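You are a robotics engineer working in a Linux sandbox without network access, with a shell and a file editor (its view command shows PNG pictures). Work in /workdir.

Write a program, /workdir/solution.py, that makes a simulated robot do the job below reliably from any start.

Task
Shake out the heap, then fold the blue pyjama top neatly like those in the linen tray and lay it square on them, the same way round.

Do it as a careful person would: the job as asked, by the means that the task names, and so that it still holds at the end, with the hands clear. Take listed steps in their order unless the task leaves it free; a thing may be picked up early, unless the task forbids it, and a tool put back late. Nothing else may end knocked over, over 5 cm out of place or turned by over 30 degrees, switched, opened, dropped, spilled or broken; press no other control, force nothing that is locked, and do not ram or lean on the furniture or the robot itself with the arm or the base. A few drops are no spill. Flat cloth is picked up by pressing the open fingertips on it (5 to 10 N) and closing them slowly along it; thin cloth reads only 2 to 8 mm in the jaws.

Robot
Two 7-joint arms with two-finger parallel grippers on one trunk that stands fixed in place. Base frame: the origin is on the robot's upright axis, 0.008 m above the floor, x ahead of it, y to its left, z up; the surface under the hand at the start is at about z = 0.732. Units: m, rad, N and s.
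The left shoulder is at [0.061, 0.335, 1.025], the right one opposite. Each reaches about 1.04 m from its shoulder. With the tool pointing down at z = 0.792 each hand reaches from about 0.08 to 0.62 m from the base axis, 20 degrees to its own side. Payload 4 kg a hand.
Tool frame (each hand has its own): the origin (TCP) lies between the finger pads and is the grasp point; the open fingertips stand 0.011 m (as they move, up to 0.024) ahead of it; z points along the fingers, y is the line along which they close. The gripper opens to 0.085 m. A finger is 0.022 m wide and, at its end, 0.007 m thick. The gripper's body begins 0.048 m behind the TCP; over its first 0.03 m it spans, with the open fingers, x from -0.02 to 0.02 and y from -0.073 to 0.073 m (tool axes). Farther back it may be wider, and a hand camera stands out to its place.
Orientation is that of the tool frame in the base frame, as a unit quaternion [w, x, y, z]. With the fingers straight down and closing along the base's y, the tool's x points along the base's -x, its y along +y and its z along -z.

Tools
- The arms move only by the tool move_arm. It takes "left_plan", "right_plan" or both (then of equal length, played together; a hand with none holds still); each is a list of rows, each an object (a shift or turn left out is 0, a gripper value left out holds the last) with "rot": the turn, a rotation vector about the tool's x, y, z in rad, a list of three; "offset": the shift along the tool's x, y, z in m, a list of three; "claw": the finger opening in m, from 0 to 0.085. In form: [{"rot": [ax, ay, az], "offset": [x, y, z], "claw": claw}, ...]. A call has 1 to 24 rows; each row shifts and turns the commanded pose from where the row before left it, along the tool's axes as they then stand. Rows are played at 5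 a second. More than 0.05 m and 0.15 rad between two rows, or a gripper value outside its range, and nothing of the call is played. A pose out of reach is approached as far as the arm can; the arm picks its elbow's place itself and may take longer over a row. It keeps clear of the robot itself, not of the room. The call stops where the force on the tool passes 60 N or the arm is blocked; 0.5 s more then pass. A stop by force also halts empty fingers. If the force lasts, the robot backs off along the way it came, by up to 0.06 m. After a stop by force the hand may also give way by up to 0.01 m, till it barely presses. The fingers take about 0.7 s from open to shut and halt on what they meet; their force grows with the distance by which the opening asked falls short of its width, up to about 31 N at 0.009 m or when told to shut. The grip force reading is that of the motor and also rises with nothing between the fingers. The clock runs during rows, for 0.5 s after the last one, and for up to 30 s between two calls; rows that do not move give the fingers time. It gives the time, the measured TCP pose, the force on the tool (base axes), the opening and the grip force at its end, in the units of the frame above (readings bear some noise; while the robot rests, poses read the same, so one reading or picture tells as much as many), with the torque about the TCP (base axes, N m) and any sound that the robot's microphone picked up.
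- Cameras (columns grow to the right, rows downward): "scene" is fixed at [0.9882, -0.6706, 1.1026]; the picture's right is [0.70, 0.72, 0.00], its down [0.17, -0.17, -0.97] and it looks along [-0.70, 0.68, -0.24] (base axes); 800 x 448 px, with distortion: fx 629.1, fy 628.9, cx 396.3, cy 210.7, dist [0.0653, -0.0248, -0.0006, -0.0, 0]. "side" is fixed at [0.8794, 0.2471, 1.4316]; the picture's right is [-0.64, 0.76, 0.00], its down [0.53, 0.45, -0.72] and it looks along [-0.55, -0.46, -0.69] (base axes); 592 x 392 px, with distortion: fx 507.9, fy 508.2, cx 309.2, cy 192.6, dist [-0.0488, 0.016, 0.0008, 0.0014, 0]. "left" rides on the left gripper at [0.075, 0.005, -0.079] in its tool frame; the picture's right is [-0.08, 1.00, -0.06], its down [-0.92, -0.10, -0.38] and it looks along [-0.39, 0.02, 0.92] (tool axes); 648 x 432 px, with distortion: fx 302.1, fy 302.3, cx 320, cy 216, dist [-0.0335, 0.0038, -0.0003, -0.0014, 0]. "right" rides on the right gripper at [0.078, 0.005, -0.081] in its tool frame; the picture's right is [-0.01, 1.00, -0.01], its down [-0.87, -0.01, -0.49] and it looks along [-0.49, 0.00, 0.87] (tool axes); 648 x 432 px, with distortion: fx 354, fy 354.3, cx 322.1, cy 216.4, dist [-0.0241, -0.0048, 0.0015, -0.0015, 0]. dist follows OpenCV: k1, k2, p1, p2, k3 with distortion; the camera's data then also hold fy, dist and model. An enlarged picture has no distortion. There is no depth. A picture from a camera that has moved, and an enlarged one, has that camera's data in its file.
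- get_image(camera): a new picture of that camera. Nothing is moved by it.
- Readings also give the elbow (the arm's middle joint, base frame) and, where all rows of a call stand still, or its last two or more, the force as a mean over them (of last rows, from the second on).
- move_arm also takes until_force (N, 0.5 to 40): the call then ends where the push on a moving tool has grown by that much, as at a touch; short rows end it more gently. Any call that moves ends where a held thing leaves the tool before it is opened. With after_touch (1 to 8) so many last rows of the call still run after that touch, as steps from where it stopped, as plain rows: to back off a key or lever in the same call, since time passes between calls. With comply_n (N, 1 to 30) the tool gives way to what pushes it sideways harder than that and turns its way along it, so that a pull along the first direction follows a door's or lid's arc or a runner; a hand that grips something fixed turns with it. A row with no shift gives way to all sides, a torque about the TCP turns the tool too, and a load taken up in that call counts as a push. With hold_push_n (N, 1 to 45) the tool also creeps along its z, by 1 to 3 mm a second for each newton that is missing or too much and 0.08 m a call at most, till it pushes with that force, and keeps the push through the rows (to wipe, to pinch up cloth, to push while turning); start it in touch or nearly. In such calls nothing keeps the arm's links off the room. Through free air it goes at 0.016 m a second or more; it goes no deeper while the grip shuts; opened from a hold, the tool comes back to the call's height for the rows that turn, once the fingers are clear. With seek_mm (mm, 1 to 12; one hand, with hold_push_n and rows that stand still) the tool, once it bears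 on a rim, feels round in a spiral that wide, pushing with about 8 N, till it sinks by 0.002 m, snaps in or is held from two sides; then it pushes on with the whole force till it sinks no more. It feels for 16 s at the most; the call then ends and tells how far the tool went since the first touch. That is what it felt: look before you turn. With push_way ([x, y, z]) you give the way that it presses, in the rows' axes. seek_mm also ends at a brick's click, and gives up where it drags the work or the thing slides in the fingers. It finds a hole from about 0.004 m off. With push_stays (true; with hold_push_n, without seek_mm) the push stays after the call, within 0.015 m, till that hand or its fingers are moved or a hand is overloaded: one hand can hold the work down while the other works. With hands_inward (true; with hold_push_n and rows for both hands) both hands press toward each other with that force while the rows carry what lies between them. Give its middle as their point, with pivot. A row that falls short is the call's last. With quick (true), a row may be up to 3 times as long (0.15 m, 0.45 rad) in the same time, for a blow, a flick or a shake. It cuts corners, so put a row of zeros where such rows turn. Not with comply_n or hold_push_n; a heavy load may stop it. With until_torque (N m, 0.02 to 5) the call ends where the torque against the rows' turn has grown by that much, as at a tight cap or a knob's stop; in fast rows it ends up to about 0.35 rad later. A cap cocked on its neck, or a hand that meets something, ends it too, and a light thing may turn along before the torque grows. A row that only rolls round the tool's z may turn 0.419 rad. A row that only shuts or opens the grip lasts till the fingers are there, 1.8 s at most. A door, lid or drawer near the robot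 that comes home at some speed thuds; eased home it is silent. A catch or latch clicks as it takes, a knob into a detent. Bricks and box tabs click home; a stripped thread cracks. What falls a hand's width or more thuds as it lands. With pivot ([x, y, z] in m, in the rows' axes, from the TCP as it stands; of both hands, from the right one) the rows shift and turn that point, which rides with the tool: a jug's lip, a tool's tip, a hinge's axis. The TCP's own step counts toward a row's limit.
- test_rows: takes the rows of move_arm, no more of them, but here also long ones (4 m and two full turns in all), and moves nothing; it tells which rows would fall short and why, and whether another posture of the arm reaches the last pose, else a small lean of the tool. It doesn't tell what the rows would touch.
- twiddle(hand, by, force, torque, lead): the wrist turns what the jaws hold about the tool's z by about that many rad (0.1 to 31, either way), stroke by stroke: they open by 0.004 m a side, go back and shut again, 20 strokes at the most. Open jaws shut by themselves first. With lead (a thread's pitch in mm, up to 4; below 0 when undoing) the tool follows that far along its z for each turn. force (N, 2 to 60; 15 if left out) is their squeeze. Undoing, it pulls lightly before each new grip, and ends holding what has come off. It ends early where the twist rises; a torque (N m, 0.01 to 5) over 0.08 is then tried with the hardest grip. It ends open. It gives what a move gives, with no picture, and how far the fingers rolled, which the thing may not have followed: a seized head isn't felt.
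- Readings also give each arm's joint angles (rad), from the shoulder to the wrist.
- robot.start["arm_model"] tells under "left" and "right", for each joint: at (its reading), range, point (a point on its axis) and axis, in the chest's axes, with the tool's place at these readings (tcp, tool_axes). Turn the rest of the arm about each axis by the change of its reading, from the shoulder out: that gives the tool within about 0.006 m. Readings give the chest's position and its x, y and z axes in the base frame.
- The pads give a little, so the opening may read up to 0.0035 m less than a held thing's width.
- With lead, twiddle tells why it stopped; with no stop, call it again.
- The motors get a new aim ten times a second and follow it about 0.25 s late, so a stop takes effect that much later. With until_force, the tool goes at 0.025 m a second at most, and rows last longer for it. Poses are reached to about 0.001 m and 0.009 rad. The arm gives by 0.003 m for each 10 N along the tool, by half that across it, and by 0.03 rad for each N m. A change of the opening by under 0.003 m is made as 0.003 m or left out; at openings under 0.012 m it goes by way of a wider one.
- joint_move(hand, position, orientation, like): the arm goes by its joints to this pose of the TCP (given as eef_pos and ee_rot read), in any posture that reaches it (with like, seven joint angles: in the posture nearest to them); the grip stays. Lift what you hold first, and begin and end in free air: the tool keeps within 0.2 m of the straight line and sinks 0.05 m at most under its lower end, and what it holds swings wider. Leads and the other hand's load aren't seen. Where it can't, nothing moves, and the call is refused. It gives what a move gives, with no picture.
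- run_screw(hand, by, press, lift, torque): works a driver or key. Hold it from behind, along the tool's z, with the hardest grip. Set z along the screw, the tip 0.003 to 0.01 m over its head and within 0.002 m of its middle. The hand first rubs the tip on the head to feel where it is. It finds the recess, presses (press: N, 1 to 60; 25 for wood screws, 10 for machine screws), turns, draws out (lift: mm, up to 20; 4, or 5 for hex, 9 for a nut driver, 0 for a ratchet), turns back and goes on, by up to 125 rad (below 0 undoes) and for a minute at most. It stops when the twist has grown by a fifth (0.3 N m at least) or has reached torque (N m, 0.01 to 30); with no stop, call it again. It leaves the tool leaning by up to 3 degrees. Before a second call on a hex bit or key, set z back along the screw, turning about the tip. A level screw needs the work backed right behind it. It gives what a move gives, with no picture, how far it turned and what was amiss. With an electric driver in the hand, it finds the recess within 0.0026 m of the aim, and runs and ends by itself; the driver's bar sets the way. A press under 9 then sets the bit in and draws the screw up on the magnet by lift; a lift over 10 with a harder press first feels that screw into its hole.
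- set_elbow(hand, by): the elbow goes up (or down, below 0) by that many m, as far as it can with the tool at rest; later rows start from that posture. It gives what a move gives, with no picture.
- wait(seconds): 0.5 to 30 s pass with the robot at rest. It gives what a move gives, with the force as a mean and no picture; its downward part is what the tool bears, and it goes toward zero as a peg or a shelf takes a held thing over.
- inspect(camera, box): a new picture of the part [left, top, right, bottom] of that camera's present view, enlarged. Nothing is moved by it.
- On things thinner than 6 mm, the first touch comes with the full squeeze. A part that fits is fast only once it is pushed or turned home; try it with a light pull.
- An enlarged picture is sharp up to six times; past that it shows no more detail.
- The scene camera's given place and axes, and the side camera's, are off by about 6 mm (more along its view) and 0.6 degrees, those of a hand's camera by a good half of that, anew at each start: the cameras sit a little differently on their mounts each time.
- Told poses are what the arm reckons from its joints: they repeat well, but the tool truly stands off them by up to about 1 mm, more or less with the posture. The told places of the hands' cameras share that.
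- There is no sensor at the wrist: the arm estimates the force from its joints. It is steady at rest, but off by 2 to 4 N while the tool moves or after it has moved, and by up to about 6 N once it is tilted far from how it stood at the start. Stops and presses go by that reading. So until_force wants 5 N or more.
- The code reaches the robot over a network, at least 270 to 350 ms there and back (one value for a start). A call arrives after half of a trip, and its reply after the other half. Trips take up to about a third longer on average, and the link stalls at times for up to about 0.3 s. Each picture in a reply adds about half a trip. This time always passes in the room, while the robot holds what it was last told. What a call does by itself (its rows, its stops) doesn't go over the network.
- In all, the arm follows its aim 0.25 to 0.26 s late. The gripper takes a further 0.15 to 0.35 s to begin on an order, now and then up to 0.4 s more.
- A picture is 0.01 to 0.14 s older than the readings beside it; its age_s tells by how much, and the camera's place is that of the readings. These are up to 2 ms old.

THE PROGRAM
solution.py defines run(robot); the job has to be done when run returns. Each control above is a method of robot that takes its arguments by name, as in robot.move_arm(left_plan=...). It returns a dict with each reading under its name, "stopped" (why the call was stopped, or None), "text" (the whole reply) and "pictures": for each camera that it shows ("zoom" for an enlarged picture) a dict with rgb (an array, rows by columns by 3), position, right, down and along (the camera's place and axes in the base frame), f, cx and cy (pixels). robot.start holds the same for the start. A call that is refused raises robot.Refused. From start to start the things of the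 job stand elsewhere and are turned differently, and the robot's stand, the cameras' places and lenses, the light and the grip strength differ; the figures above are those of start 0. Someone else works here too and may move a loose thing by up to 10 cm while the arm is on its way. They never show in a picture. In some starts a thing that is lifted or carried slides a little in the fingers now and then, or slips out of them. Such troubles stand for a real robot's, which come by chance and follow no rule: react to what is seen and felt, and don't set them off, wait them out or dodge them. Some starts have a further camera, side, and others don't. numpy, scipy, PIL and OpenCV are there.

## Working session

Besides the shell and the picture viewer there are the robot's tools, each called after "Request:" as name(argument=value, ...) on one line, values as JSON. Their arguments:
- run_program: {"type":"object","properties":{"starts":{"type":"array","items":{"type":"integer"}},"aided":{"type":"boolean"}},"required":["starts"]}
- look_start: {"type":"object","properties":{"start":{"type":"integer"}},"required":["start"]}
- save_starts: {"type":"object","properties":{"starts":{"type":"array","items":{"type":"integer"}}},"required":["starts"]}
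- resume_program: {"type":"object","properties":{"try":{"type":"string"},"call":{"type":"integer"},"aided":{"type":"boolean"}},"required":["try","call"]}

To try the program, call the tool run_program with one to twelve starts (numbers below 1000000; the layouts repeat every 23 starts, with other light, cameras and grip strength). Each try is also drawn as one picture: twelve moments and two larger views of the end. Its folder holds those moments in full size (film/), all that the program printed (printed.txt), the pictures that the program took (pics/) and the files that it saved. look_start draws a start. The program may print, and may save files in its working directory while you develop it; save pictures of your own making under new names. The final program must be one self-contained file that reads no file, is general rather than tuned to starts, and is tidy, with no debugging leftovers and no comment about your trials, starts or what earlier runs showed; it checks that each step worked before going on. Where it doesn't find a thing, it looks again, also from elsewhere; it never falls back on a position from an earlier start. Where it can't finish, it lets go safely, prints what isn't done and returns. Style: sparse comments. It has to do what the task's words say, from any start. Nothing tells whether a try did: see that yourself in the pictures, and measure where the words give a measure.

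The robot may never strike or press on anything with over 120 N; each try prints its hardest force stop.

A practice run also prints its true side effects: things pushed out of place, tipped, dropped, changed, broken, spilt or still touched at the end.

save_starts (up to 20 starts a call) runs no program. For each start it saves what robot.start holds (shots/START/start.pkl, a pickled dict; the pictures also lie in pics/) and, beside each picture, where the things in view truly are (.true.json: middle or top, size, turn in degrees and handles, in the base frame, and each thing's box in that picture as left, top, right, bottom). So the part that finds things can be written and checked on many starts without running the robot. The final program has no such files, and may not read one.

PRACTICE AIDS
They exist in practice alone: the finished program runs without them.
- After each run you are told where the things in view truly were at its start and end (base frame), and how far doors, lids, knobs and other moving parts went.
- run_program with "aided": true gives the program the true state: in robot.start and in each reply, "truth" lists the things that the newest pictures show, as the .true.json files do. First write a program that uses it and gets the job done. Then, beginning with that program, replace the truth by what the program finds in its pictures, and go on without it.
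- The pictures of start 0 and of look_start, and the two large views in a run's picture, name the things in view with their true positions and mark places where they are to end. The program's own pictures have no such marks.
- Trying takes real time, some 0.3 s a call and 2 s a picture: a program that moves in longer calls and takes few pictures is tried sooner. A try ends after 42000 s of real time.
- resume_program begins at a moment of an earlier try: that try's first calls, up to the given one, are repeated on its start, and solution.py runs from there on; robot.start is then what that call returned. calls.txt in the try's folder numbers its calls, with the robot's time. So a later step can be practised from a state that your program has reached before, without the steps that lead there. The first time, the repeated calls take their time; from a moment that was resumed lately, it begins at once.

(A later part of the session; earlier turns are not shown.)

```bash
cd /workdir/dev; cat a_motion.py b_view.py
```

```text
"""Shake out the blue pyjama top, fold it like those in the linen tray and lay it on them."""
import contextlib
import itertools
from collections import namedtuple

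import cv2
import numpy as np
from scipy import ndimage, optimize, spatial, stats
from scipy.spatial.transform import Rotation

HANDS = ("left", "right")
OTHER = {"left": "right", "right": "left"}
SIDE = {"left": 1, "right": -1}
UP = np.array([0.0, 0.0, 1.0])
OPEN = 0.085
TIP = 0.024
HELD = 0.0008
UPPER_ARM, FOREARM, WRIST = 0.421, 0.314, 0.31
GIRTH = np.array([0.05] * 6 + [0.045] * 4 + [0.04, 0.02, 0.025])
TABLE_Z = 0.738
TUB_HEIGHT = 0.09
ATTEMPTS = 8

To = namedtuple("To", "pos rot claw", defaults=(None, None, None))


class Stuck(Exception):
    """A step that cannot be done."""


# The last two come from measuring a thing of which a picture shows too little.
FAILURES = (Stuck, ValueError, IndexError)


def unit(v):
    return np.asarray(v, float) / (np.linalg.norm(v) + 1e-12)


def dist(a, b):
    return float(np.linalg.norm(np.subtract(a, b)))


def at(xy, z):
    return np.array([xy[0], xy[1], z], float)


def way(degrees):
    return np.array([np.cos(np.radians(degrees)), np.sin(np.radians(degrees))])


def heading(v):
    return float(np.degrees(np.arctan2(v[1], v[0])))


def wrap(degrees, period=360):
    return (degrees + period / 2) % period - period / 2


def turn(v):
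    return cv2.Rodrigues(np.asarray(v, float))[0]


def rotvec(rot):
    return Rotation.from_matrix(rot).as_rotvec()


def aim(head, tilt, spin=0.0):
    """Tool axes: fingers tilted from straight down toward the heading, camera on that side."""
    h, t, s = np.radians([head, tilt, spin])
    return turn([0, 0, h]) @ turn([0, -t, 0]) @ np.diag([1.0, -1, -1]) @ turn([0, 0, s])


def spine(elbow, wrist, pos, fingers, camera):
    """Points along the forearm and hand, and at the camera; GIRTH gives their radii."""
    return np.concatenate([np.linspace(elbow, wrist, 6), np.linspace(wrist, pos - 0.08 * fingers, 6)[1:],
                           [pos, pos - 0.095 * fingers + 0.075 * camera]])


class Arm:
    def __init__(self, start, hand):
        model = start["arm_model"][hand]
        axes, chest = np.array(start["chest axes"]), np.array(start["chest position"])
        self.zero = np.array(model["at"])
        self.low, self.high = np.array(model["range"]).T
        self.points = np.array(model["point"]) @ axes + chest
        self.axes = np.array([unit(a) for a in model["axis"]]) @ axes
        self.tcp = np.array(model["tcp"]) @ axes + chest
        self.tool = (np.array(model["tool_axes"]) @ axes).T

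    def forward(self, q):
        rot, shift, points, axes = np.eye(3), np.zeros(3), [], []
        for point, axis, angle in zip(self.points, self.axes, q - self.zero):
            points.append(rot @ point + shift)
            axes.append(rot @ axis)
            rot = rot @ turn(axis * angle)
            shift = points[-1] - rot @ point
        return rot @ self.tcp + shift, rot @ self.tool, np.array(points), np.array(axes)

    def solve(self, q, pos, rot, rounds=30, free=1):
        """The joints nearest to q for a pose, and by how much they miss it."""
        q = np.array(q, float)
        for _ in range(rounds):
            p, r, points, axes = self.forward(q)
            miss = np.r_[pos - p, rotvec(rot @ r.T)]
            if np.abs(miss).max() < 1e-3:
                break
            jac = np.vstack([np.cross(axes, p - points).T, axes.T]) * free
            dq = jac.T @ np.linalg.solve(jac @ jac.T + 1e-4 * np.eye(6), miss)
            q = np.clip(q + dq * min(1, 0.3 / np.abs(dq).max()), self.low, self.high)
        return q, np.abs(miss).max()


class Body:
    """Both arms, moved by poses in the base frame."""

    def __init__(self, robot):
        self.robot = robot
        self.state = robot.start
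        self.arms = {hand: Arm(robot.start, hand) for hand in HANDS}
        self.tightest = ""

    def pos(self, hand):
        return np.array(self.state[hand + "_eef_pos"], float)

    def rot(self, hand):
        return Rotation.from_quat(np.roll(self.state[hand + "_ee_rot"], -1)).as_matrix()

    def width(self, hand):
        return self.state[hand + "_width"]

    def joints(self, hand):
        return np.array(self.state[hand + "_joint angles"], float)

    def clearance(self, points):
        return np.ones(np.shape(points)[:-1])

    def call(self, name, **arguments):
        try:
            reply = getattr(self.robot, name)(**arguments)
        except self.robot.Refused as refusal:
            raise Stuck(f"a move was refused ({refusal})") from refusal
        self.state = {**self.state, **reply}
        return reply

    def rows(self, legs):
        """Cut legs, each {hand: To, "step": m a row, "rows": at least}, into poses a row apart."""
        pose = {hand: To(self.pos(hand), self.rot(hand)) for hand in HANDS}
        path = [pose]
        for leg in legs:
            step, count, moves = leg.get("step", 0.048), leg.get("rows", 1), {}
            for hand in HANDS:
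                to, now = leg.get(hand, To()), path[-1][hand]
                shift = np.zeros(3) if to.pos is None else to.pos - now.pos
                twist = np.zeros(3) if to.rot is None else rotvec(now.rot.T @ to.rot)
                size = max(np.linalg.norm(shift) / step, np.linalg.norm(twist) / max(3 * step, 0.1))
                count = max(count, int(np.ceil(size)))
                moves[hand] = now, shift, twist, to.claw
            for part in np.arange(1, count + 1) / count:
                path.append({hand: To(now.pos + part * shift, now.rot @ turn(part * twist), claw)
                             for hand, (now, shift, twist, claw) in moves.items()})
        return path

    def strain(self, *legs):
        """How near legs come to joint ends, the room or the other arm: 0 is easy, 1 is too near."""
        q = {hand: self.joints(hand) for hand in HANDS}
        worst, excused = (0.0, ""), {}
        for pose in self.rows(legs):
            spines, strains = [], {}
            for hand, arm in self.arms.items():
                pos, rot, _ = pose[hand]
                q[hand], miss = arm.solve(q[hand], pos, rot, 8)
                joints = arm.forward(q[hand])[2]
                spines.append(spine(joints[3], joints[5], pos, rot[:, 2], rot[:, 0]))
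                strains[f"the {hand} arm's reach"] = (miss - 0.001) / 0.003
                strains[f"the {hand} arm's joints"] = 0.9 - np.minimum(q[hand] - arm.low, arm.high - q[hand]).min() / 0.2
            strains["the wall or the tub"] = (0.07 - (self.clearance(spines) - GIRTH).min()) / 0.05
            strains["the other arm"] = (0.06 - (spatial.distance.cdist(*spines) - np.add.outer(GIRTH, GIRTH)).min()) / 0.05
            for name, strain in strains.items():
                worst = max(worst, (strain - excused.setdefault(name, max(strain - 0.85, 0)), name))
            if worst[0] >= 1:
                break
        self.tightest = worst[1]
        return worst[0]

    def go(self, *legs, **options):
        """Play legs; False if the arms were stopped or fell short."""
        hands = [hand for hand in HANDS if any(hand in leg for leg in legs)]
        if self.strain(*legs) >= 1:
            print("BARRED", self.tightest, len(legs))  # DBG
            for hand in hands:
                if self.pos(hand)[2] > TABLE_Z + 0.2:
                    self.unwind(hand, self.pos(hand), self.rot(hand), 0.1)
            if self.strain(*legs) >= 1:
                if len(legs) == 1:
                    raise Stuck(f"a move is barred by {self.tightest}")
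                return all(self.go(leg, **options) for leg in legs)
        path = self.rows(legs)
        plans = {hand: [] for hand in hands}
        for before, after in zip(path, path[1:]):
            for hand in hands:
                a, b = before[hand], after[hand]
                row = {"offset": (a.rot.T @ (b.pos - a.pos)).tolist(), "rot": rotvec(a.rot.T @ b.rot).round(7).tolist()}
                plans[hand].append(row if b.claw is None else {**row, "claw": float(b.claw)})
        if any(leg.get("step", 0) > 0.048 for leg in legs):
            options["quick"] = True
        for first in range(0, len(path) - 1, 24):
            part = {hand + "_plan": plans[hand][first:first + 24] for hand in hands}
            if self.call("move_arm", **part, **options)["stopped"]:
                return False
        return all(dist(self.pos(hand), path[-1][hand].pos) < 0.02 for hand in hands)

    def unwind(self, hand, pos, rot, slack=0.45):
        """Go to a pose with the elbow up and the wrist in the middle of its range."""
        arm = self.arms[hand]
        wrist = pos - WRIST * rot[:, 2] - arm.points[1]
        ahead = arm.forward([0, 0.3, 0, 1.2, 0, 1.2, 0])[0] - arm.points[1]
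        swing = arm.axes[0, 2] * np.radians(heading(wrist) - heading(ahead))
        like, miss = arm.solve([swing, 0.3, 0, 1.2, 0, 1.2, 0], pos, rot, free=[1, 1, 0.3, 1, 1, 1, 1])
        if miss > 0.003 or dist(pos, self.pos(hand)) < 0.01 and np.abs(like - self.joints(hand)).max() < slack:
            return
        quat = np.roll(Rotation.from_matrix(rot).as_quat(), 1)
        self.call("joint_move", hand=hand, position=pos.tolist(), orientation=quat.tolist(), like=like.tolist())

    def withdraw(self, poses):
        """Take empty hands to poses in free air, by their joints where the straight way is barred."""
        lift = {hand: To(self.pos(hand) + 0.08 * UP, None, OPEN) for hand in poses}
        singly = [{hand: pose, "step": 0.14} for hand, pose in poses.items()]
        ways = [[{**poses, "step": 0.14}], [lift, *singly], [lift, *singly[::-1]]]
        self.go(*next((legs for legs in ways if self.strain(*legs) < 1), [lift]))
        for hand, pose in poses.items():
            self.unwind(hand, pose.pos, pose.rot)
            if dist(self.pos(hand), pose.pos) > 0.03:
                raise Stuck(f"the {hand} hand did not get clear")


def disc(radius):
    return cv2.getStructuringElement(cv2.MORPH_ELLIPSE, (2 * radius + 1, 2 * radius + 1))


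def morph(mask, operation, radius):
    return cv2.morphologyEx(mask.astype(np.uint8), operation, disc(radius)) > 0


def largest(mask):
    labels, count = ndimage.label(mask)
    return labels == 1 + np.argmax(np.bincount(labels.ravel())[1:]) if count else mask


def middle(mask):
    return np.argwhere(mask).mean(axis=0)[::-1]


CELL = 0.002
GRID = np.stack(np.meshgrid(np.arange(1.32, 0.26, -CELL), np.arange(0.68, -0.8, -CELL), indexing="ij"), -1)


def cells(points):
    """Column and row of base-frame points in the top-down grid."""
    return ((GRID[0, 0] - np.asarray(points)[..., :2]) / CELL)[..., ::-1]


def sample(layer, points):
    return ndimage.map_coordinates(layer, np.moveaxis(cells(points), -1, 0)[::-1], order=1, mode="nearest")


def filled(*polygons):
    mask = np.zeros(GRID.shape[:2], np.uint8)
    for polygon in polygons:
        cv2.fillPoly(mask, [np.round(cells(polygon) * 8).astype(np.int32)], 1, shift=3)
    return mask > 0


def depth_in(mask):
    """Distance to the mask's outline, below 0 outside."""
    inner, outer = (cv2.distanceTransform(m.astype(np.uint8), cv2.DIST_L2, 5) for m in (mask, ~mask))
    return np.where(mask, inner - 0.5, 0.5 - outer) * CELL


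def outline(mask):
    ring = max(cv2.findContours(mask.astype(np.uint8), cv2.RETR_EXTERNAL, cv2.CHAIN_APPROX_NONE)[0], key=len)
    return GRID[ring[:, 0, 1], ring[:, 0, 0]]


class Frame:
    """A place and heading on the table; its axes point ahead and to the left."""

    def __init__(self, origin, head):
        self.origin, self.head = np.array(origin[:2], float), head
        self.axes = np.array([way(head), way(head + 90)])

    def out(self, points):
        return self.origin + np.asarray(points, float) @ self.axes

    def into(self, points):
        return (np.asarray(points, float)[..., :2] - self.origin) @ self.axes.T


def box_round(points, head):
    """Middle frame and size of the box round points at a heading."""
    frame = Frame(points.mean(axis=0), head)
    low, high = np.percentile(frame.into(points), [0.1, 99.9], axis=0)
    return Frame(frame.out((low + high) / 2), head), high - low


def tight_box(points, head, leeway=20):
    """Middle frame and size of the smallest box round points, near a heading."""
    return min((box_round(points, h) for h in head + np.arange(-leeway, leeway, 0.5)), key=lambda box: box[1].prod())


def edge_of(mask, frame, side):
    """Points along the left (1) or right (-1) edge of a mask, in a frame, without its ends."""
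    ahead, aside = frame.into(outline(mask)).T
    stations = np.linspace(ahead.min() + 0.012, ahead.max() - 0.03, 30)
    return np.array([[station, side * (side * aside[np.abs(ahead - station) < 0.007]).max()] for station in stations])


class View:
    """A picture with its camera. Tints are log(B/G) and log(G/R), less those of the table top; shade is relative light."""

    def __init__(self, picture, table_tint=(0.0, 0.0)):
        self.rgb = np.asarray(picture["rgb"])
        self.origin = np.array(picture["position"], float)
        self.axes = np.array([picture[name] for name in ("right", "down", "along")], float)
        self.lens = np.array([[picture["f"], 0, picture["cx"]],
                              [0, picture.get("fy", picture["f"]), picture["cy"]], [0, 0, 1]], float)
        self.warp = np.array(picture.get("dist", np.zeros(5)), float)
        smooth = cv2.GaussianBlur(self.rgb.astype(np.float32), (0, 0), 0.9)
        logs = np.log(smooth + 6)
        self.tint = np.dstack([logs[..., 2] - logs[..., 1], logs[..., 1] - logs[..., 0]]) - np.float32(table_tint)
        self.light = smooth.max(axis=2)
        self.shade = self.light / np.median(self.light)

    def pixels(self, points):
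        local = (np.asarray(points, float) - self.origin) @ self.axes.T
        x, y = (local[..., i] / np.maximum(local[..., 2], 1e-4) for i in (0, 1))
        k1, k2, p1, p2 = self.warp[:4]
        r2 = x * x + y * y
        gain = 1 + k1 * r2 + k2 * r2 * r2
        bent = np.stack([x * gain + 2 * p1 * x * y + p2 * (r2 + 2 * x * x),
                         y * gain + 2 * p2 * x * y + p1 * (r2 + 2 * y * y)], -1)
        return np.where((r2 < 2.8)[..., None], bent * np.diag(self.lens)[:2] + self.lens[:2, 2], -1e4)

    def rays(self, pixels):
        flat = cv2.undistortPoints(np.array(pixels, float).reshape(-1, 1, 2), self.lens, self.warp)[:, 0]
        return np.c_[flat, np.ones(len(flat))] @ self.axes

    def on_plane(self, pixels, point, normal=UP):
        rays = self.rays(pixels)
        return self.origin + rays * ((point - self.origin) @ normal / (rays @ normal))[:, None]

    def from_above(self, layer, z):
        """A layer of the picture on the top-down grid, as if all lay at height z."""
        where = self.pixels(np.dstack([GRID, np.full(GRID.shape[:2], z)])).astype(np.float32)
        flat = cv2.remap(layer.astype(np.float32), where, None, cv2.INTER_LINEAR)
        return flat > 0.5 if layer.dtype == bool else flat

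    def table(self):
        return (np.hypot(self.tint[..., 0], self.tint[..., 1]) < 0.045) & (self.shade > 0.28) & (self.light < 251)

    def blue(self):
        return (self.tint[..., 0] + 0.4 * self.tint[..., 1] > 0.13) & (self.shade > 0.16)

    def yellow(self):
        bleach = np.where(self.light > 245, 0.4, 1)
        return (self.tint.sum(axis=2) < -0.42 * bleach) & (self.tint[..., 0] < -0.32 * bleach) & (self.shade > 0.43)
```

```bash
cd /workdir/dev; cat b2_shirt.py c_room.py
```

```text
# The left half of a flat top, neck to hem, from its middle: toward the collar, and to the left.
HALF = np.array([[0.195, 0.02], [0.207, 0.054], [0.164, 0.134], [0.091, 0.25], [0.012, 0.193], [0.022, 0.159], [-0.207, 0.153]])
COLLAR, SHOULDER, HEM = HALF[[1, 2, 6]]
PRINT = 0.05
SLEEVES_OUT, SLEEVES_IN = (np.vstack([half, half[::-1] * [1, -1]]) for half in (HALF, np.delete(HALF, [3, 4], axis=0)))
BODY_RING = np.vstack([np.linspace(a, b, int(dist(a, b) / 0.02) + 1, endpoint=False)
                       for a, b in zip(SLEEVES_IN, np.roll(SLEEVES_IN, -1, axis=0))])
PATTERN_SPOT = np.array([0.8, 0.0])
PATTERN_DEPTHS = [depth_in(filled(pattern + PATTERN_SPOT)) for pattern in (SLEEVES_OUT, SLEEVES_IN)]

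Sight = namedtuple("Sight", "mask mark")


def mirror_axis(mask, guess):
    """The frame, near a guess, in whose axis the body and collar of a flat top are best mirrored."""
    ring, inside = outline(mask), depth_in(mask)
    ahead, aside = guess.into(ring).T
    ring = ring[(ahead < -0.03) & (ahead > -0.17) | (ahead > 0.1) & (np.abs(aside) < 0.11)]

    def frame(values):
        return Frame(guess.out([0, values[0]]), guess.head + values[1])

    def misses(values):
        return sample(inside, frame(values).out(frame(values).into(ring) * [1, -1]))

    fits = [optimize.least_squares(misses, [0, turned], x_scale=[1, 400], loss="soft_l1", f_scale=0.003) for turned in (-8, 8)]
    return frame(min(fits, key=lambda fit: fit.cost).x)


def front_frame(sight):
    """The frame at the print, heading toward the collar, if the top lies open with its front up; else None."""
    if sight.mark is None:
        return None
    ring, inside, centre = outline(sight.mask)[::6], depth_in(sight.mask), GRID[sight.mask].mean(axis=0)

    def misses(values):
        frame, scale = Frame(values, values[2]), values[3]
        outer, inner = (sample(depth, frame.into(ring) / scale + PATTERN_SPOT) for depth in PATTERN_DEPTHS)
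        return np.r_[np.minimum(outer, 0) + np.maximum(inner, 0), np.minimum(sample(inside, frame.out(scale * BODY_RING)), 0),
                     2 * (frame.into(sight.mark) - [PRINT, 0]), 0.5 * (scale - 1)]

    fit = min((optimize.least_squares(misses, [*centre, head, 1], x_scale=[1, 1, 200, 4], max_nfev=15)
               for head in range(0, 360, 45)), key=lambda fit: fit.cost)
    frame = Frame(fit.x, wrap(fit.x[2]))
    print("fit", np.array([np.sqrt(2 * fit.cost / len(ring)), fit.x[3], dist(frame.into(sight.mark), [PRINT, 0])]))  # DBG
    if np.sqrt(2 * fit.cost / len(ring)) > 0.016 or fit.x[3] < 0.88 or dist(frame.into(sight.mark), [PRINT, 0]) > 0.05:
        return None
    frame = mirror_axis(sight.mask, frame)
    return Frame(frame.out(frame.into(sight.mark) * [1, 0]), frame.head)


def rumple(sight, frame):
    """By how much an open top falls short of its full length, width and hem corners, or its print lies off its axis."""
    ahead, aside = frame.into(GRID[sight.mask]).T
    hem = max(ahead[np.abs(aside - station) < 0.01].min(initial=0) for station in (-0.12, 0, 0.12))
    corner = min((side * aside - ahead).max() for side in (1, -1))
    width = np.ptp(aside[np.abs(ahead + 0.12) < 0.004])
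    flaws = [COLLAR[0] - HEM[0] - (ahead.max() - hem), 2 * HEM[1] - width - 0.01,
             PRINT - HEM[0] + HEM[1] - corner - 0.025, abs(frame.into(sight.mark)[1]) - 0.008]
    print("rumple", np.array(flaws))  # DBG
    return max(flaws)


def corners(mask, reach=0.035):
    """Places just inside the corners of a silhouette, each with the share of cloth round it, sharpest first."""
    ring, points, found = outline(mask), GRID[mask], []
    window = disc(round(reach / CELL)).astype(np.float32)
    share = sample(cv2.filter2D(mask.astype(np.float32), -1, window / window.sum()), ring)
    share = ndimage.gaussian_filter1d(share, 2, mode="wrap")
    for i in np.argsort(share):
        if share[i] <= min(share[i - 1], share[(i + 1) % len(ring)]) and (share[i] < 0.44 or len(found) < 3):
            inward = points[np.linalg.norm(points - ring[i], axis=1) < reach].mean(axis=0) - ring[i]
            place = ring[i] + 0.02 * unit(inward)
            if all(dist(place, other) > 0.04 for other, _ in found):
                found.append((place, share[i]))
    return found


def square_end(mask, places):
    """The frame, heading inward, between two of some corners that bound an end shaped like the hem; or None."""
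    ring, best, least = outline(mask), None, 0.0125
    for left, right in itertools.permutations(places, 2):
        frame = Frame((left + right) / 2, heading(left - right) - 90)
        ahead, aside = frame.into(ring).T
        misfit = np.minimum(ahead, dist(left, right) / 2 - np.abs(aside))[ahead < 0.12].std()
        if 1.4 < dist(left, right) / HEM[1] < 2.05 and ahead.max() > 0.25 and misfit < least:
            best, least = frame, misfit
    return best


def hem_places(mask, frame):
    """Where to pinch the left and right ends of the hem, for a frame that heads away from it."""
    points = GRID[depth_in(mask) > 0.011]
    return [points[np.argmax(frame.into(points) @ [-1, side])] for side in (1, -1)]


def collar_middle(mask, frame):
    """How far to the left of a frame's axis the notch between the two tips of the collar lies."""
    ahead, aside = frame.into(outline(mask)).T

    def peak(station, leeway):
        return ahead[np.abs(aside - station) < leeway].max(initial=0)

    def notch(centre):
        steps = [peak(centre + side * COLLAR[1], 0.009) - peak(centre + side * 0.6 * COLLAR[1], 0.003) for side in (1, -1)]
        return min(steps) + np.minimum(steps, 0.012).sum()

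    return max(np.arange(-0.04, 0.041, 0.002), key=notch)


def meet(origins, rays):
    """The point nearest to several lines of sight."""
    across = [np.eye(3) - np.outer(unit(ray), unit(ray)) for ray in rays]
    return np.linalg.solve(sum(across), sum(a @ o for a, o in zip(across, origins)))


Pile = namedtuple("Pile", "frame size top")


class Room(Body):
    """The table with its walls, the pile and the tub."""

    def __init__(self, robot):
        super().__init__(robot)
        self.z = TABLE_Z
        self.tints = {}
        self.mounts = {}
        for hand in HANDS:
            view = View(self.picture(hand))
            along = view.axes[2] @ self.rot(hand)
            self.mounts[hand] = ((view.origin - self.pos(hand)) @ self.rot(hand),
                                 np.degrees(np.arctan2(-along[0], along[2])))
        self.corner = self.depth = self.pile = self.tub = self.tub_home = self.tray_home = None

    def clearance(self, points):
        """How far points are from the side wall and, with less margin needed, from the parked tub."""
        gap = super().clearance(points) if self.corner is None else -self.corner.into(points)[..., 1]
        if self.tub:
            corner, size = self.tub
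            aside = np.linalg.norm(np.maximum(np.abs(corner.into(points) - size / 2) - size / 2, 0), axis=-1)
            above = np.maximum(np.asarray(points)[..., 2] - self.z - TUB_HEIGHT, 0)
            gap = np.minimum(gap, np.hypot(aside, above) + 0.02)
        return gap

    def table_top(self, margin):
        """The table in the top-down grid, less a margin at its near edge."""
        ahead, aside = np.moveaxis(self.corner.into(GRID), -1, 0)
        return (ahead > margin) & (ahead < self.depth - 0.015) & (aside < -0.012)

    def picture(self, camera):
        return self.robot.get_image(camera=camera)["pictures"][camera]

    def view(self, hand):
        picture = self.picture(hand)
        if hand not in self.tints:
            raw = View(picture)
            ahead = (np.abs(GRID - [0.8, -0.1]) < [0.33, 0.45]).all(axis=2) & (raw.from_above(raw.shade, self.z) > 0.43)
            tints = raw.from_above(raw.tint, self.z)[ahead][::40]
            alike = spatial.distance.cdist(tints, tints) < 0.02
            self.tints[hand] = tints[alike[alike.sum(axis=1).argmax()]].mean(axis=0)
        return View(picture, self.tints[hand])

    def eye(self, hand, place, lean=0.0):
        """The pose that brings a hand's camera as near to a place as it gets, looking down and a little ahead."""
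        offset, pitch = self.mounts[hand]
        rot = aim(0, pitch + lean)
        pos = np.asarray(place, float) - rot @ offset
        reach = pos - WRIST * rot[:, 2] - self.arms[hand].points[1]
        return To(pos - unit(reach) * max(np.linalg.norm(reach) - 0.71, 0), rot, OPEN)

    def rest(self, hand):
        place = self.corner.out([0.1, -0.17]) if hand == "left" else [0.5, -0.38]
        return To(at(place, self.z + 0.5), aim(0, 30), OPEN)

    def view_from(self, hand, place, height, lean=0.0):
        self.withdraw({OTHER[hand]: self.rest(OTHER[hand]), hand: self.eye(hand, at(place, self.z + height), lean)})
        return self.view(hand)

    def survey(self):
        for hand, y in (("right", -0.25), ("left", 0.2)):
            self.unwind(hand, *self.eye(hand, [0.56, y, 1.45], 12)[:2])
        views = {hand: self.view(hand) for hand in HANDS}
        self.find_table(views)
        self.feel_table(views)
        self.find_table(views)
        return views

    def find_table(self, views):
        """The frame at the table's near corner by the side wall, and the table's depth."""
        top = np.any([view.from_above(view.table(), self.z) for view in views.values()], axis=0)
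        points = GRID[largest(morph(top, cv2.MORPH_OPEN, 4))][::7]
        head = min(np.arange(-20, 20, 0.25), key=lambda h: np.ptp(np.percentile(points @ way(h), [1, 99])))
        frame, size = box_round(points, head)
        self.corner, self.depth = Frame(frame.out(size * [-0.5, 0.5]), head), size[0]

    def feel(self, hand, place, guess):
        """The height at which shut fingertips touch a place, or None if it is not near the guess."""
        above = {hand: To(at(place, guess + 0.14), aim(-45, 0), 0.0), "step": 0.1}
        self.go(above, {hand: To(at(place, guess + TIP + 0.04))})
        touched = not self.go({hand: To(at(place, guess + TIP - 0.03)), "step": 0.003}, until_force=7)
        level = self.pos(hand)[2] - TIP
        self.go(above)
        return level if touched and abs(level - guess) < 0.028 else None

    def feel_table(self, views):
        for _ in range(3):
            room = depth_in(views["left"].from_above(views["left"].table(), self.z))
            spot = GRID.reshape(-1, 2)[np.argmax(np.minimum(room, 0.06) - 0.1 * np.linalg.norm(GRID - [0.52, 0.2], axis=2))]
            level = self.feel("left", spot, self.z)
            self.withdraw({"left": self.eye("left", [0.56, 0.2, 1.4], 12)})
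            views["left"] = self.view("left")
            if level:
                self.z = level
                return
        raise Stuck("the table top was not felt")

    def pile_print(self, view):
        """Masks of the print on the pile and of the garment that bears it, or None."""
        def area(mask):
            return (view.from_above(mask, self.z + 0.04) & self.table_top(0)).sum() * CELL ** 2

        labels, count = ndimage.label(morph(view.yellow(), cv2.MORPH_OPEN, 1))
        sizes = np.bincount(labels.ravel())
        for label in sorted(range(1, count + 1), key=lambda n: -sizes[n])[:8]:
            mark = ndimage.binary_fill_holes(labels == label)
            ring = morph(mark, cv2.MORPH_DILATE, 7) & ~morph(mark, cv2.MORPH_DILATE, 3)
            tint = np.median(view.tint[ring], axis=0)
            contrast = tint.sum() - np.median(view.tint[mark], axis=0).sum()
            if contrast < 0.13 or view.blue()[ring].mean() > 0.3 or np.linalg.norm(tint) < 0.1 or not 0.002 < area(mark) < 0.012:
                continue
            along, across = view.tint @ unit(tint), view.tint @ unit([-tint[1], tint[0]])
            cloth = (along > 0.55 * np.linalg.norm(tint)) & (np.abs(across) < 0.4 * along) & (view.shade > 0.37)
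            cloth = largest(morph(ndimage.binary_fill_holes(cloth | morph(mark, cv2.MORPH_DILATE, 3)), cv2.MORPH_OPEN, 2))
            if 0.015 < area(cloth) < 0.06:
                return mark, cloth
        return None

    def find_pile(self, views):
        """Look at the pile from two places; its frame heads toward the collar."""
        guess = None if self.pile is None else self.pile.frame.origin
        for view in views:
            found = self.pile_print(view)
            if found:
                guess = view.on_plane(middle(found[1]), UP * (self.z + 0.04))[0, :2]
        search = [[0.55, -0.45], [0.75, -0.3], [0.55, -0.7], [0.55, -0.1]]
        for _ in range(5):
            if guess is None and search:
                view = self.view_from("right", search.pop(0), 0.58, 8)
                found = self.pile_print(view)
                guess = view.on_plane(middle(found[1]), UP * (self.z + 0.04))[0, :2] if found else None
            if guess is None:
                continue
            sights = []
            for aside in (-0.1, 0.1):
                view = self.view_from("right", guess + [-0.085, aside], 0.45)
                sights.append((view, self.pile_print(view)))
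            guess = None
            if not all(found for _, found in sights):
                continue
            mark = meet([v.origin for v, _ in sights], [v.rays(middle(found[0]))[0] for v, found in sights])
            tops = [view.from_above(found[1], mark[2] - 0.005) for view, found in sights]
            top = tops[0] & tops[1]
            if top.sum() < 0.8 * (tops[0] | tops[1]).sum():
                guess = sights[1][0].on_plane(middle(sights[1][1][1]), UP * (self.z + 0.04))[0, :2]
                continue
            points, inside = GRID[top], depth_in(top)
            centre, ring = points.mean(axis=0), outline(top)

            def lopsided(head):
                frame = Frame(centre, head)
                return np.abs(sample(inside, frame.out(frame.into(ring) * [1, -1]))).mean()

            head = min(heading(centre - mark[:2]) + np.arange(-30, 30, 0.5), key=lopsided)
            self.pile = Pile(*box_round(points, head), mark[2])
            return
        raise Stuck("the folded tops were not found")

    def tub_in(self, view):
        """The box round the largest pale thing on the table that is not the tray, or None."""
        pale = (view.tint[..., 1] < -0.05) & (view.shade > 0.45) | (view.light > 251)
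        mask = view.from_above(pale, self.z) & self.table_top(0.02)
        mask &= (np.abs(self.pile.frame.into(GRID)) > self.pile.size / 2 + 0.06).any(axis=2)
        mask = largest(morph(morph(mask, cv2.MORPH_CLOSE, 3), cv2.MORPH_OPEN, 10))
        if mask.sum() * CELL ** 2 < 0.03:
            return None
        ring = outline(mask)
        rim = view.on_plane(view.pixels(np.c_[ring, np.full(len(ring), self.z)]), UP * (self.z + TUB_HEIGHT))
        return tight_box(outline(filled(rim) & filled(ring)), self.corner.head, 45)

    def find_tub(self):
        """Frame at the near right corner of the tub's rim and the rim's size, or None."""
        for eye in ([0.2, -0.2], [0.38, -0.2], [0.3, -0.45]):
            for _ in range(3):
                found = self.tub_in(self.view_from("left", self.corner.out(eye), 0.55, 8))
                if found is None:
                    break
                frame, size = found
                before, eye = eye, np.minimum(self.corner.into(frame.origin) + [-0.075, 0], [0.38, -0.15])
                if dist(eye, before) < 0.04:
                    print("tub", frame.origin, frame.head, size)  # DBG
                    return Frame(frame.out(-size / 2), frame.head), size
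        return None

    def tub_grip(self, corner):
        return To(at(corner.out([0.062, 0.004]), self.z + TUB_HEIGHT - 0.011), aim(corner.head, 50))

    def slide_tub(self, tub, goal):
        """Take the tub by its side wall and slide it till its corner is seen at a goal."""
        for _ in range(6):
            if tub is None:
                break
            corner = tub[0]
            if dist(corner.origin, goal.origin) < 0.02 and abs(corner.head - goal.head) < 6:
                self.tub = tub
                return
            start, end = self.tub_grip(corner), self.tub_grip(goal)
            above = at(-0.02 * self.corner.axes[0], 0.08)
            self.go({"left": To(start.pos + above, start.rot, 0.045), "step": 0.1})
            if self.go({"left": start, "step": 0.01}, until_force=8):
                self.go({"left": To(claw=0.012)}, {"left": To(claw=0.0)})
                if self.width("left") > HELD:
                    self.go({"left": To(end.pos + 0.002 * UP, end.rot), "step": 0.015}, until_force=20)
            self.go({"left": To(claw=0.04)}, {"left": To(self.pos("left") + above)})
            tub = self.find_tub()
        raise Stuck("the tub is not where it should be")

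    def park_tub(self):
        """Slide the tub to the back of the table, to make room for spreading the top."""
        self.tub, tub = None, self.find_tub()
        if tub is None:
            return
        corner, size = tub
        ahead, aside = self.corner.into(corner.origin)
        goal = corner
        for back in np.arange(ahead, self.depth - size[0] - 0.04, 0.01)[::-1]:
            place = Frame(self.corner.out([back, min(aside, -size[1] - 0.045)]), self.corner.head)
            end = self.tub_grip(place)
            if self.strain({"left": self.tub_grip(corner)}, {"left": end}, {"left": To(end.pos + [0.017, 0, 0.08])}) < 0.7:
                goal = place
                break
        self.tub_home = self.tub_home or corner
        self.slide_tub(tub, goal)

    def return_tub(self):
        if self.tub_home:
            self.tub, tub = None, self.find_tub()
            self.slide_tub(tub, self.tub_home)

    def find_tray(self):
        """Frame and size of the tray under the pile."""
        tray = self.pile.frame
        view = self.view_from("right", tray.origin - [0.06, 0], 0.55)
        table = view.table() & (view.light < 1.1 * np.percentile(view.light, 80))
        things = view.from_above(~table, self.z + 0.01) & self.table_top(0.008)
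        top = morph(view.blue(), cv2.MORPH_OPEN, 3)
        bare = ~view.from_above(morph(top, cv2.MORPH_DILATE, 4), self.z + 0.01)
        for _ in range(3):
            mask = things & (np.abs(tray.into(GRID)) < self.pile.size / 2 + 0.075).all(axis=2)
            mask = largest(morph(ndimage.binary_fill_holes(mask), cv2.MORPH_OPEN, 8)) & bare
            tray, size = tight_box(GRID[morph(mask, cv2.MORPH_OPEN, 2)], self.pile.frame.head)
        return tray, size

    def push_tray(self, goal):
        """Push the tray sideways with two fingertips till it is seen at a goal; gives its frame."""
        for _ in range(5):
            tray, size = self.find_tray()
            print("tray", tray.origin, tray.head, size, goal)  # DBG
            self.tray_home = self.tray_home or tray
            shift = goal - tray.origin
            if abs(tray.axes[1] @ shift) < 0.02:
                return tray
            shift = np.clip(tray.axes @ shift, *np.outer([-1, 1], [0.7, 1]) * abs(tray.axes[1] @ shift)) @ tray.axes
            normal = tray.axes[1] * np.sign(tray.axes[1] @ shift)
            touch = tray.origin - shift * size[1] / 2 / (normal @ shift) - 0.008 * normal
            lead = at(0.023 * unit(shift), 0)
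            start = at(touch, self.z + 0.014) - lead
            self.go({"right": To(start + 0.13 * UP, aim(wrap(tray.head + 90, 180), 0), OPEN), "step": 0.14},
                    {"right": To(start + 0.05 * UP)})
            self.go({"right": To(start), "step": 0.01}, until_force=8)
            if dist(self.pos("right"), start) < 0.006:
                self.go({"right": To(start + lead + at(shift, 0)), "step": 0.015})
                self.pile = self.pile._replace(frame=Frame(tray.origin + shift, self.pile.frame.head))
            self.go(*({"right": To(self.pos("right") - lead + rise * UP)} for rise in (0.01, 0.13)))
        raise Stuck("the tray is not where it should be")

    def return_tray(self):
        if self.tray_home:
            self.push_tray(self.tray_home.origin)
            self.tray_home = None
```

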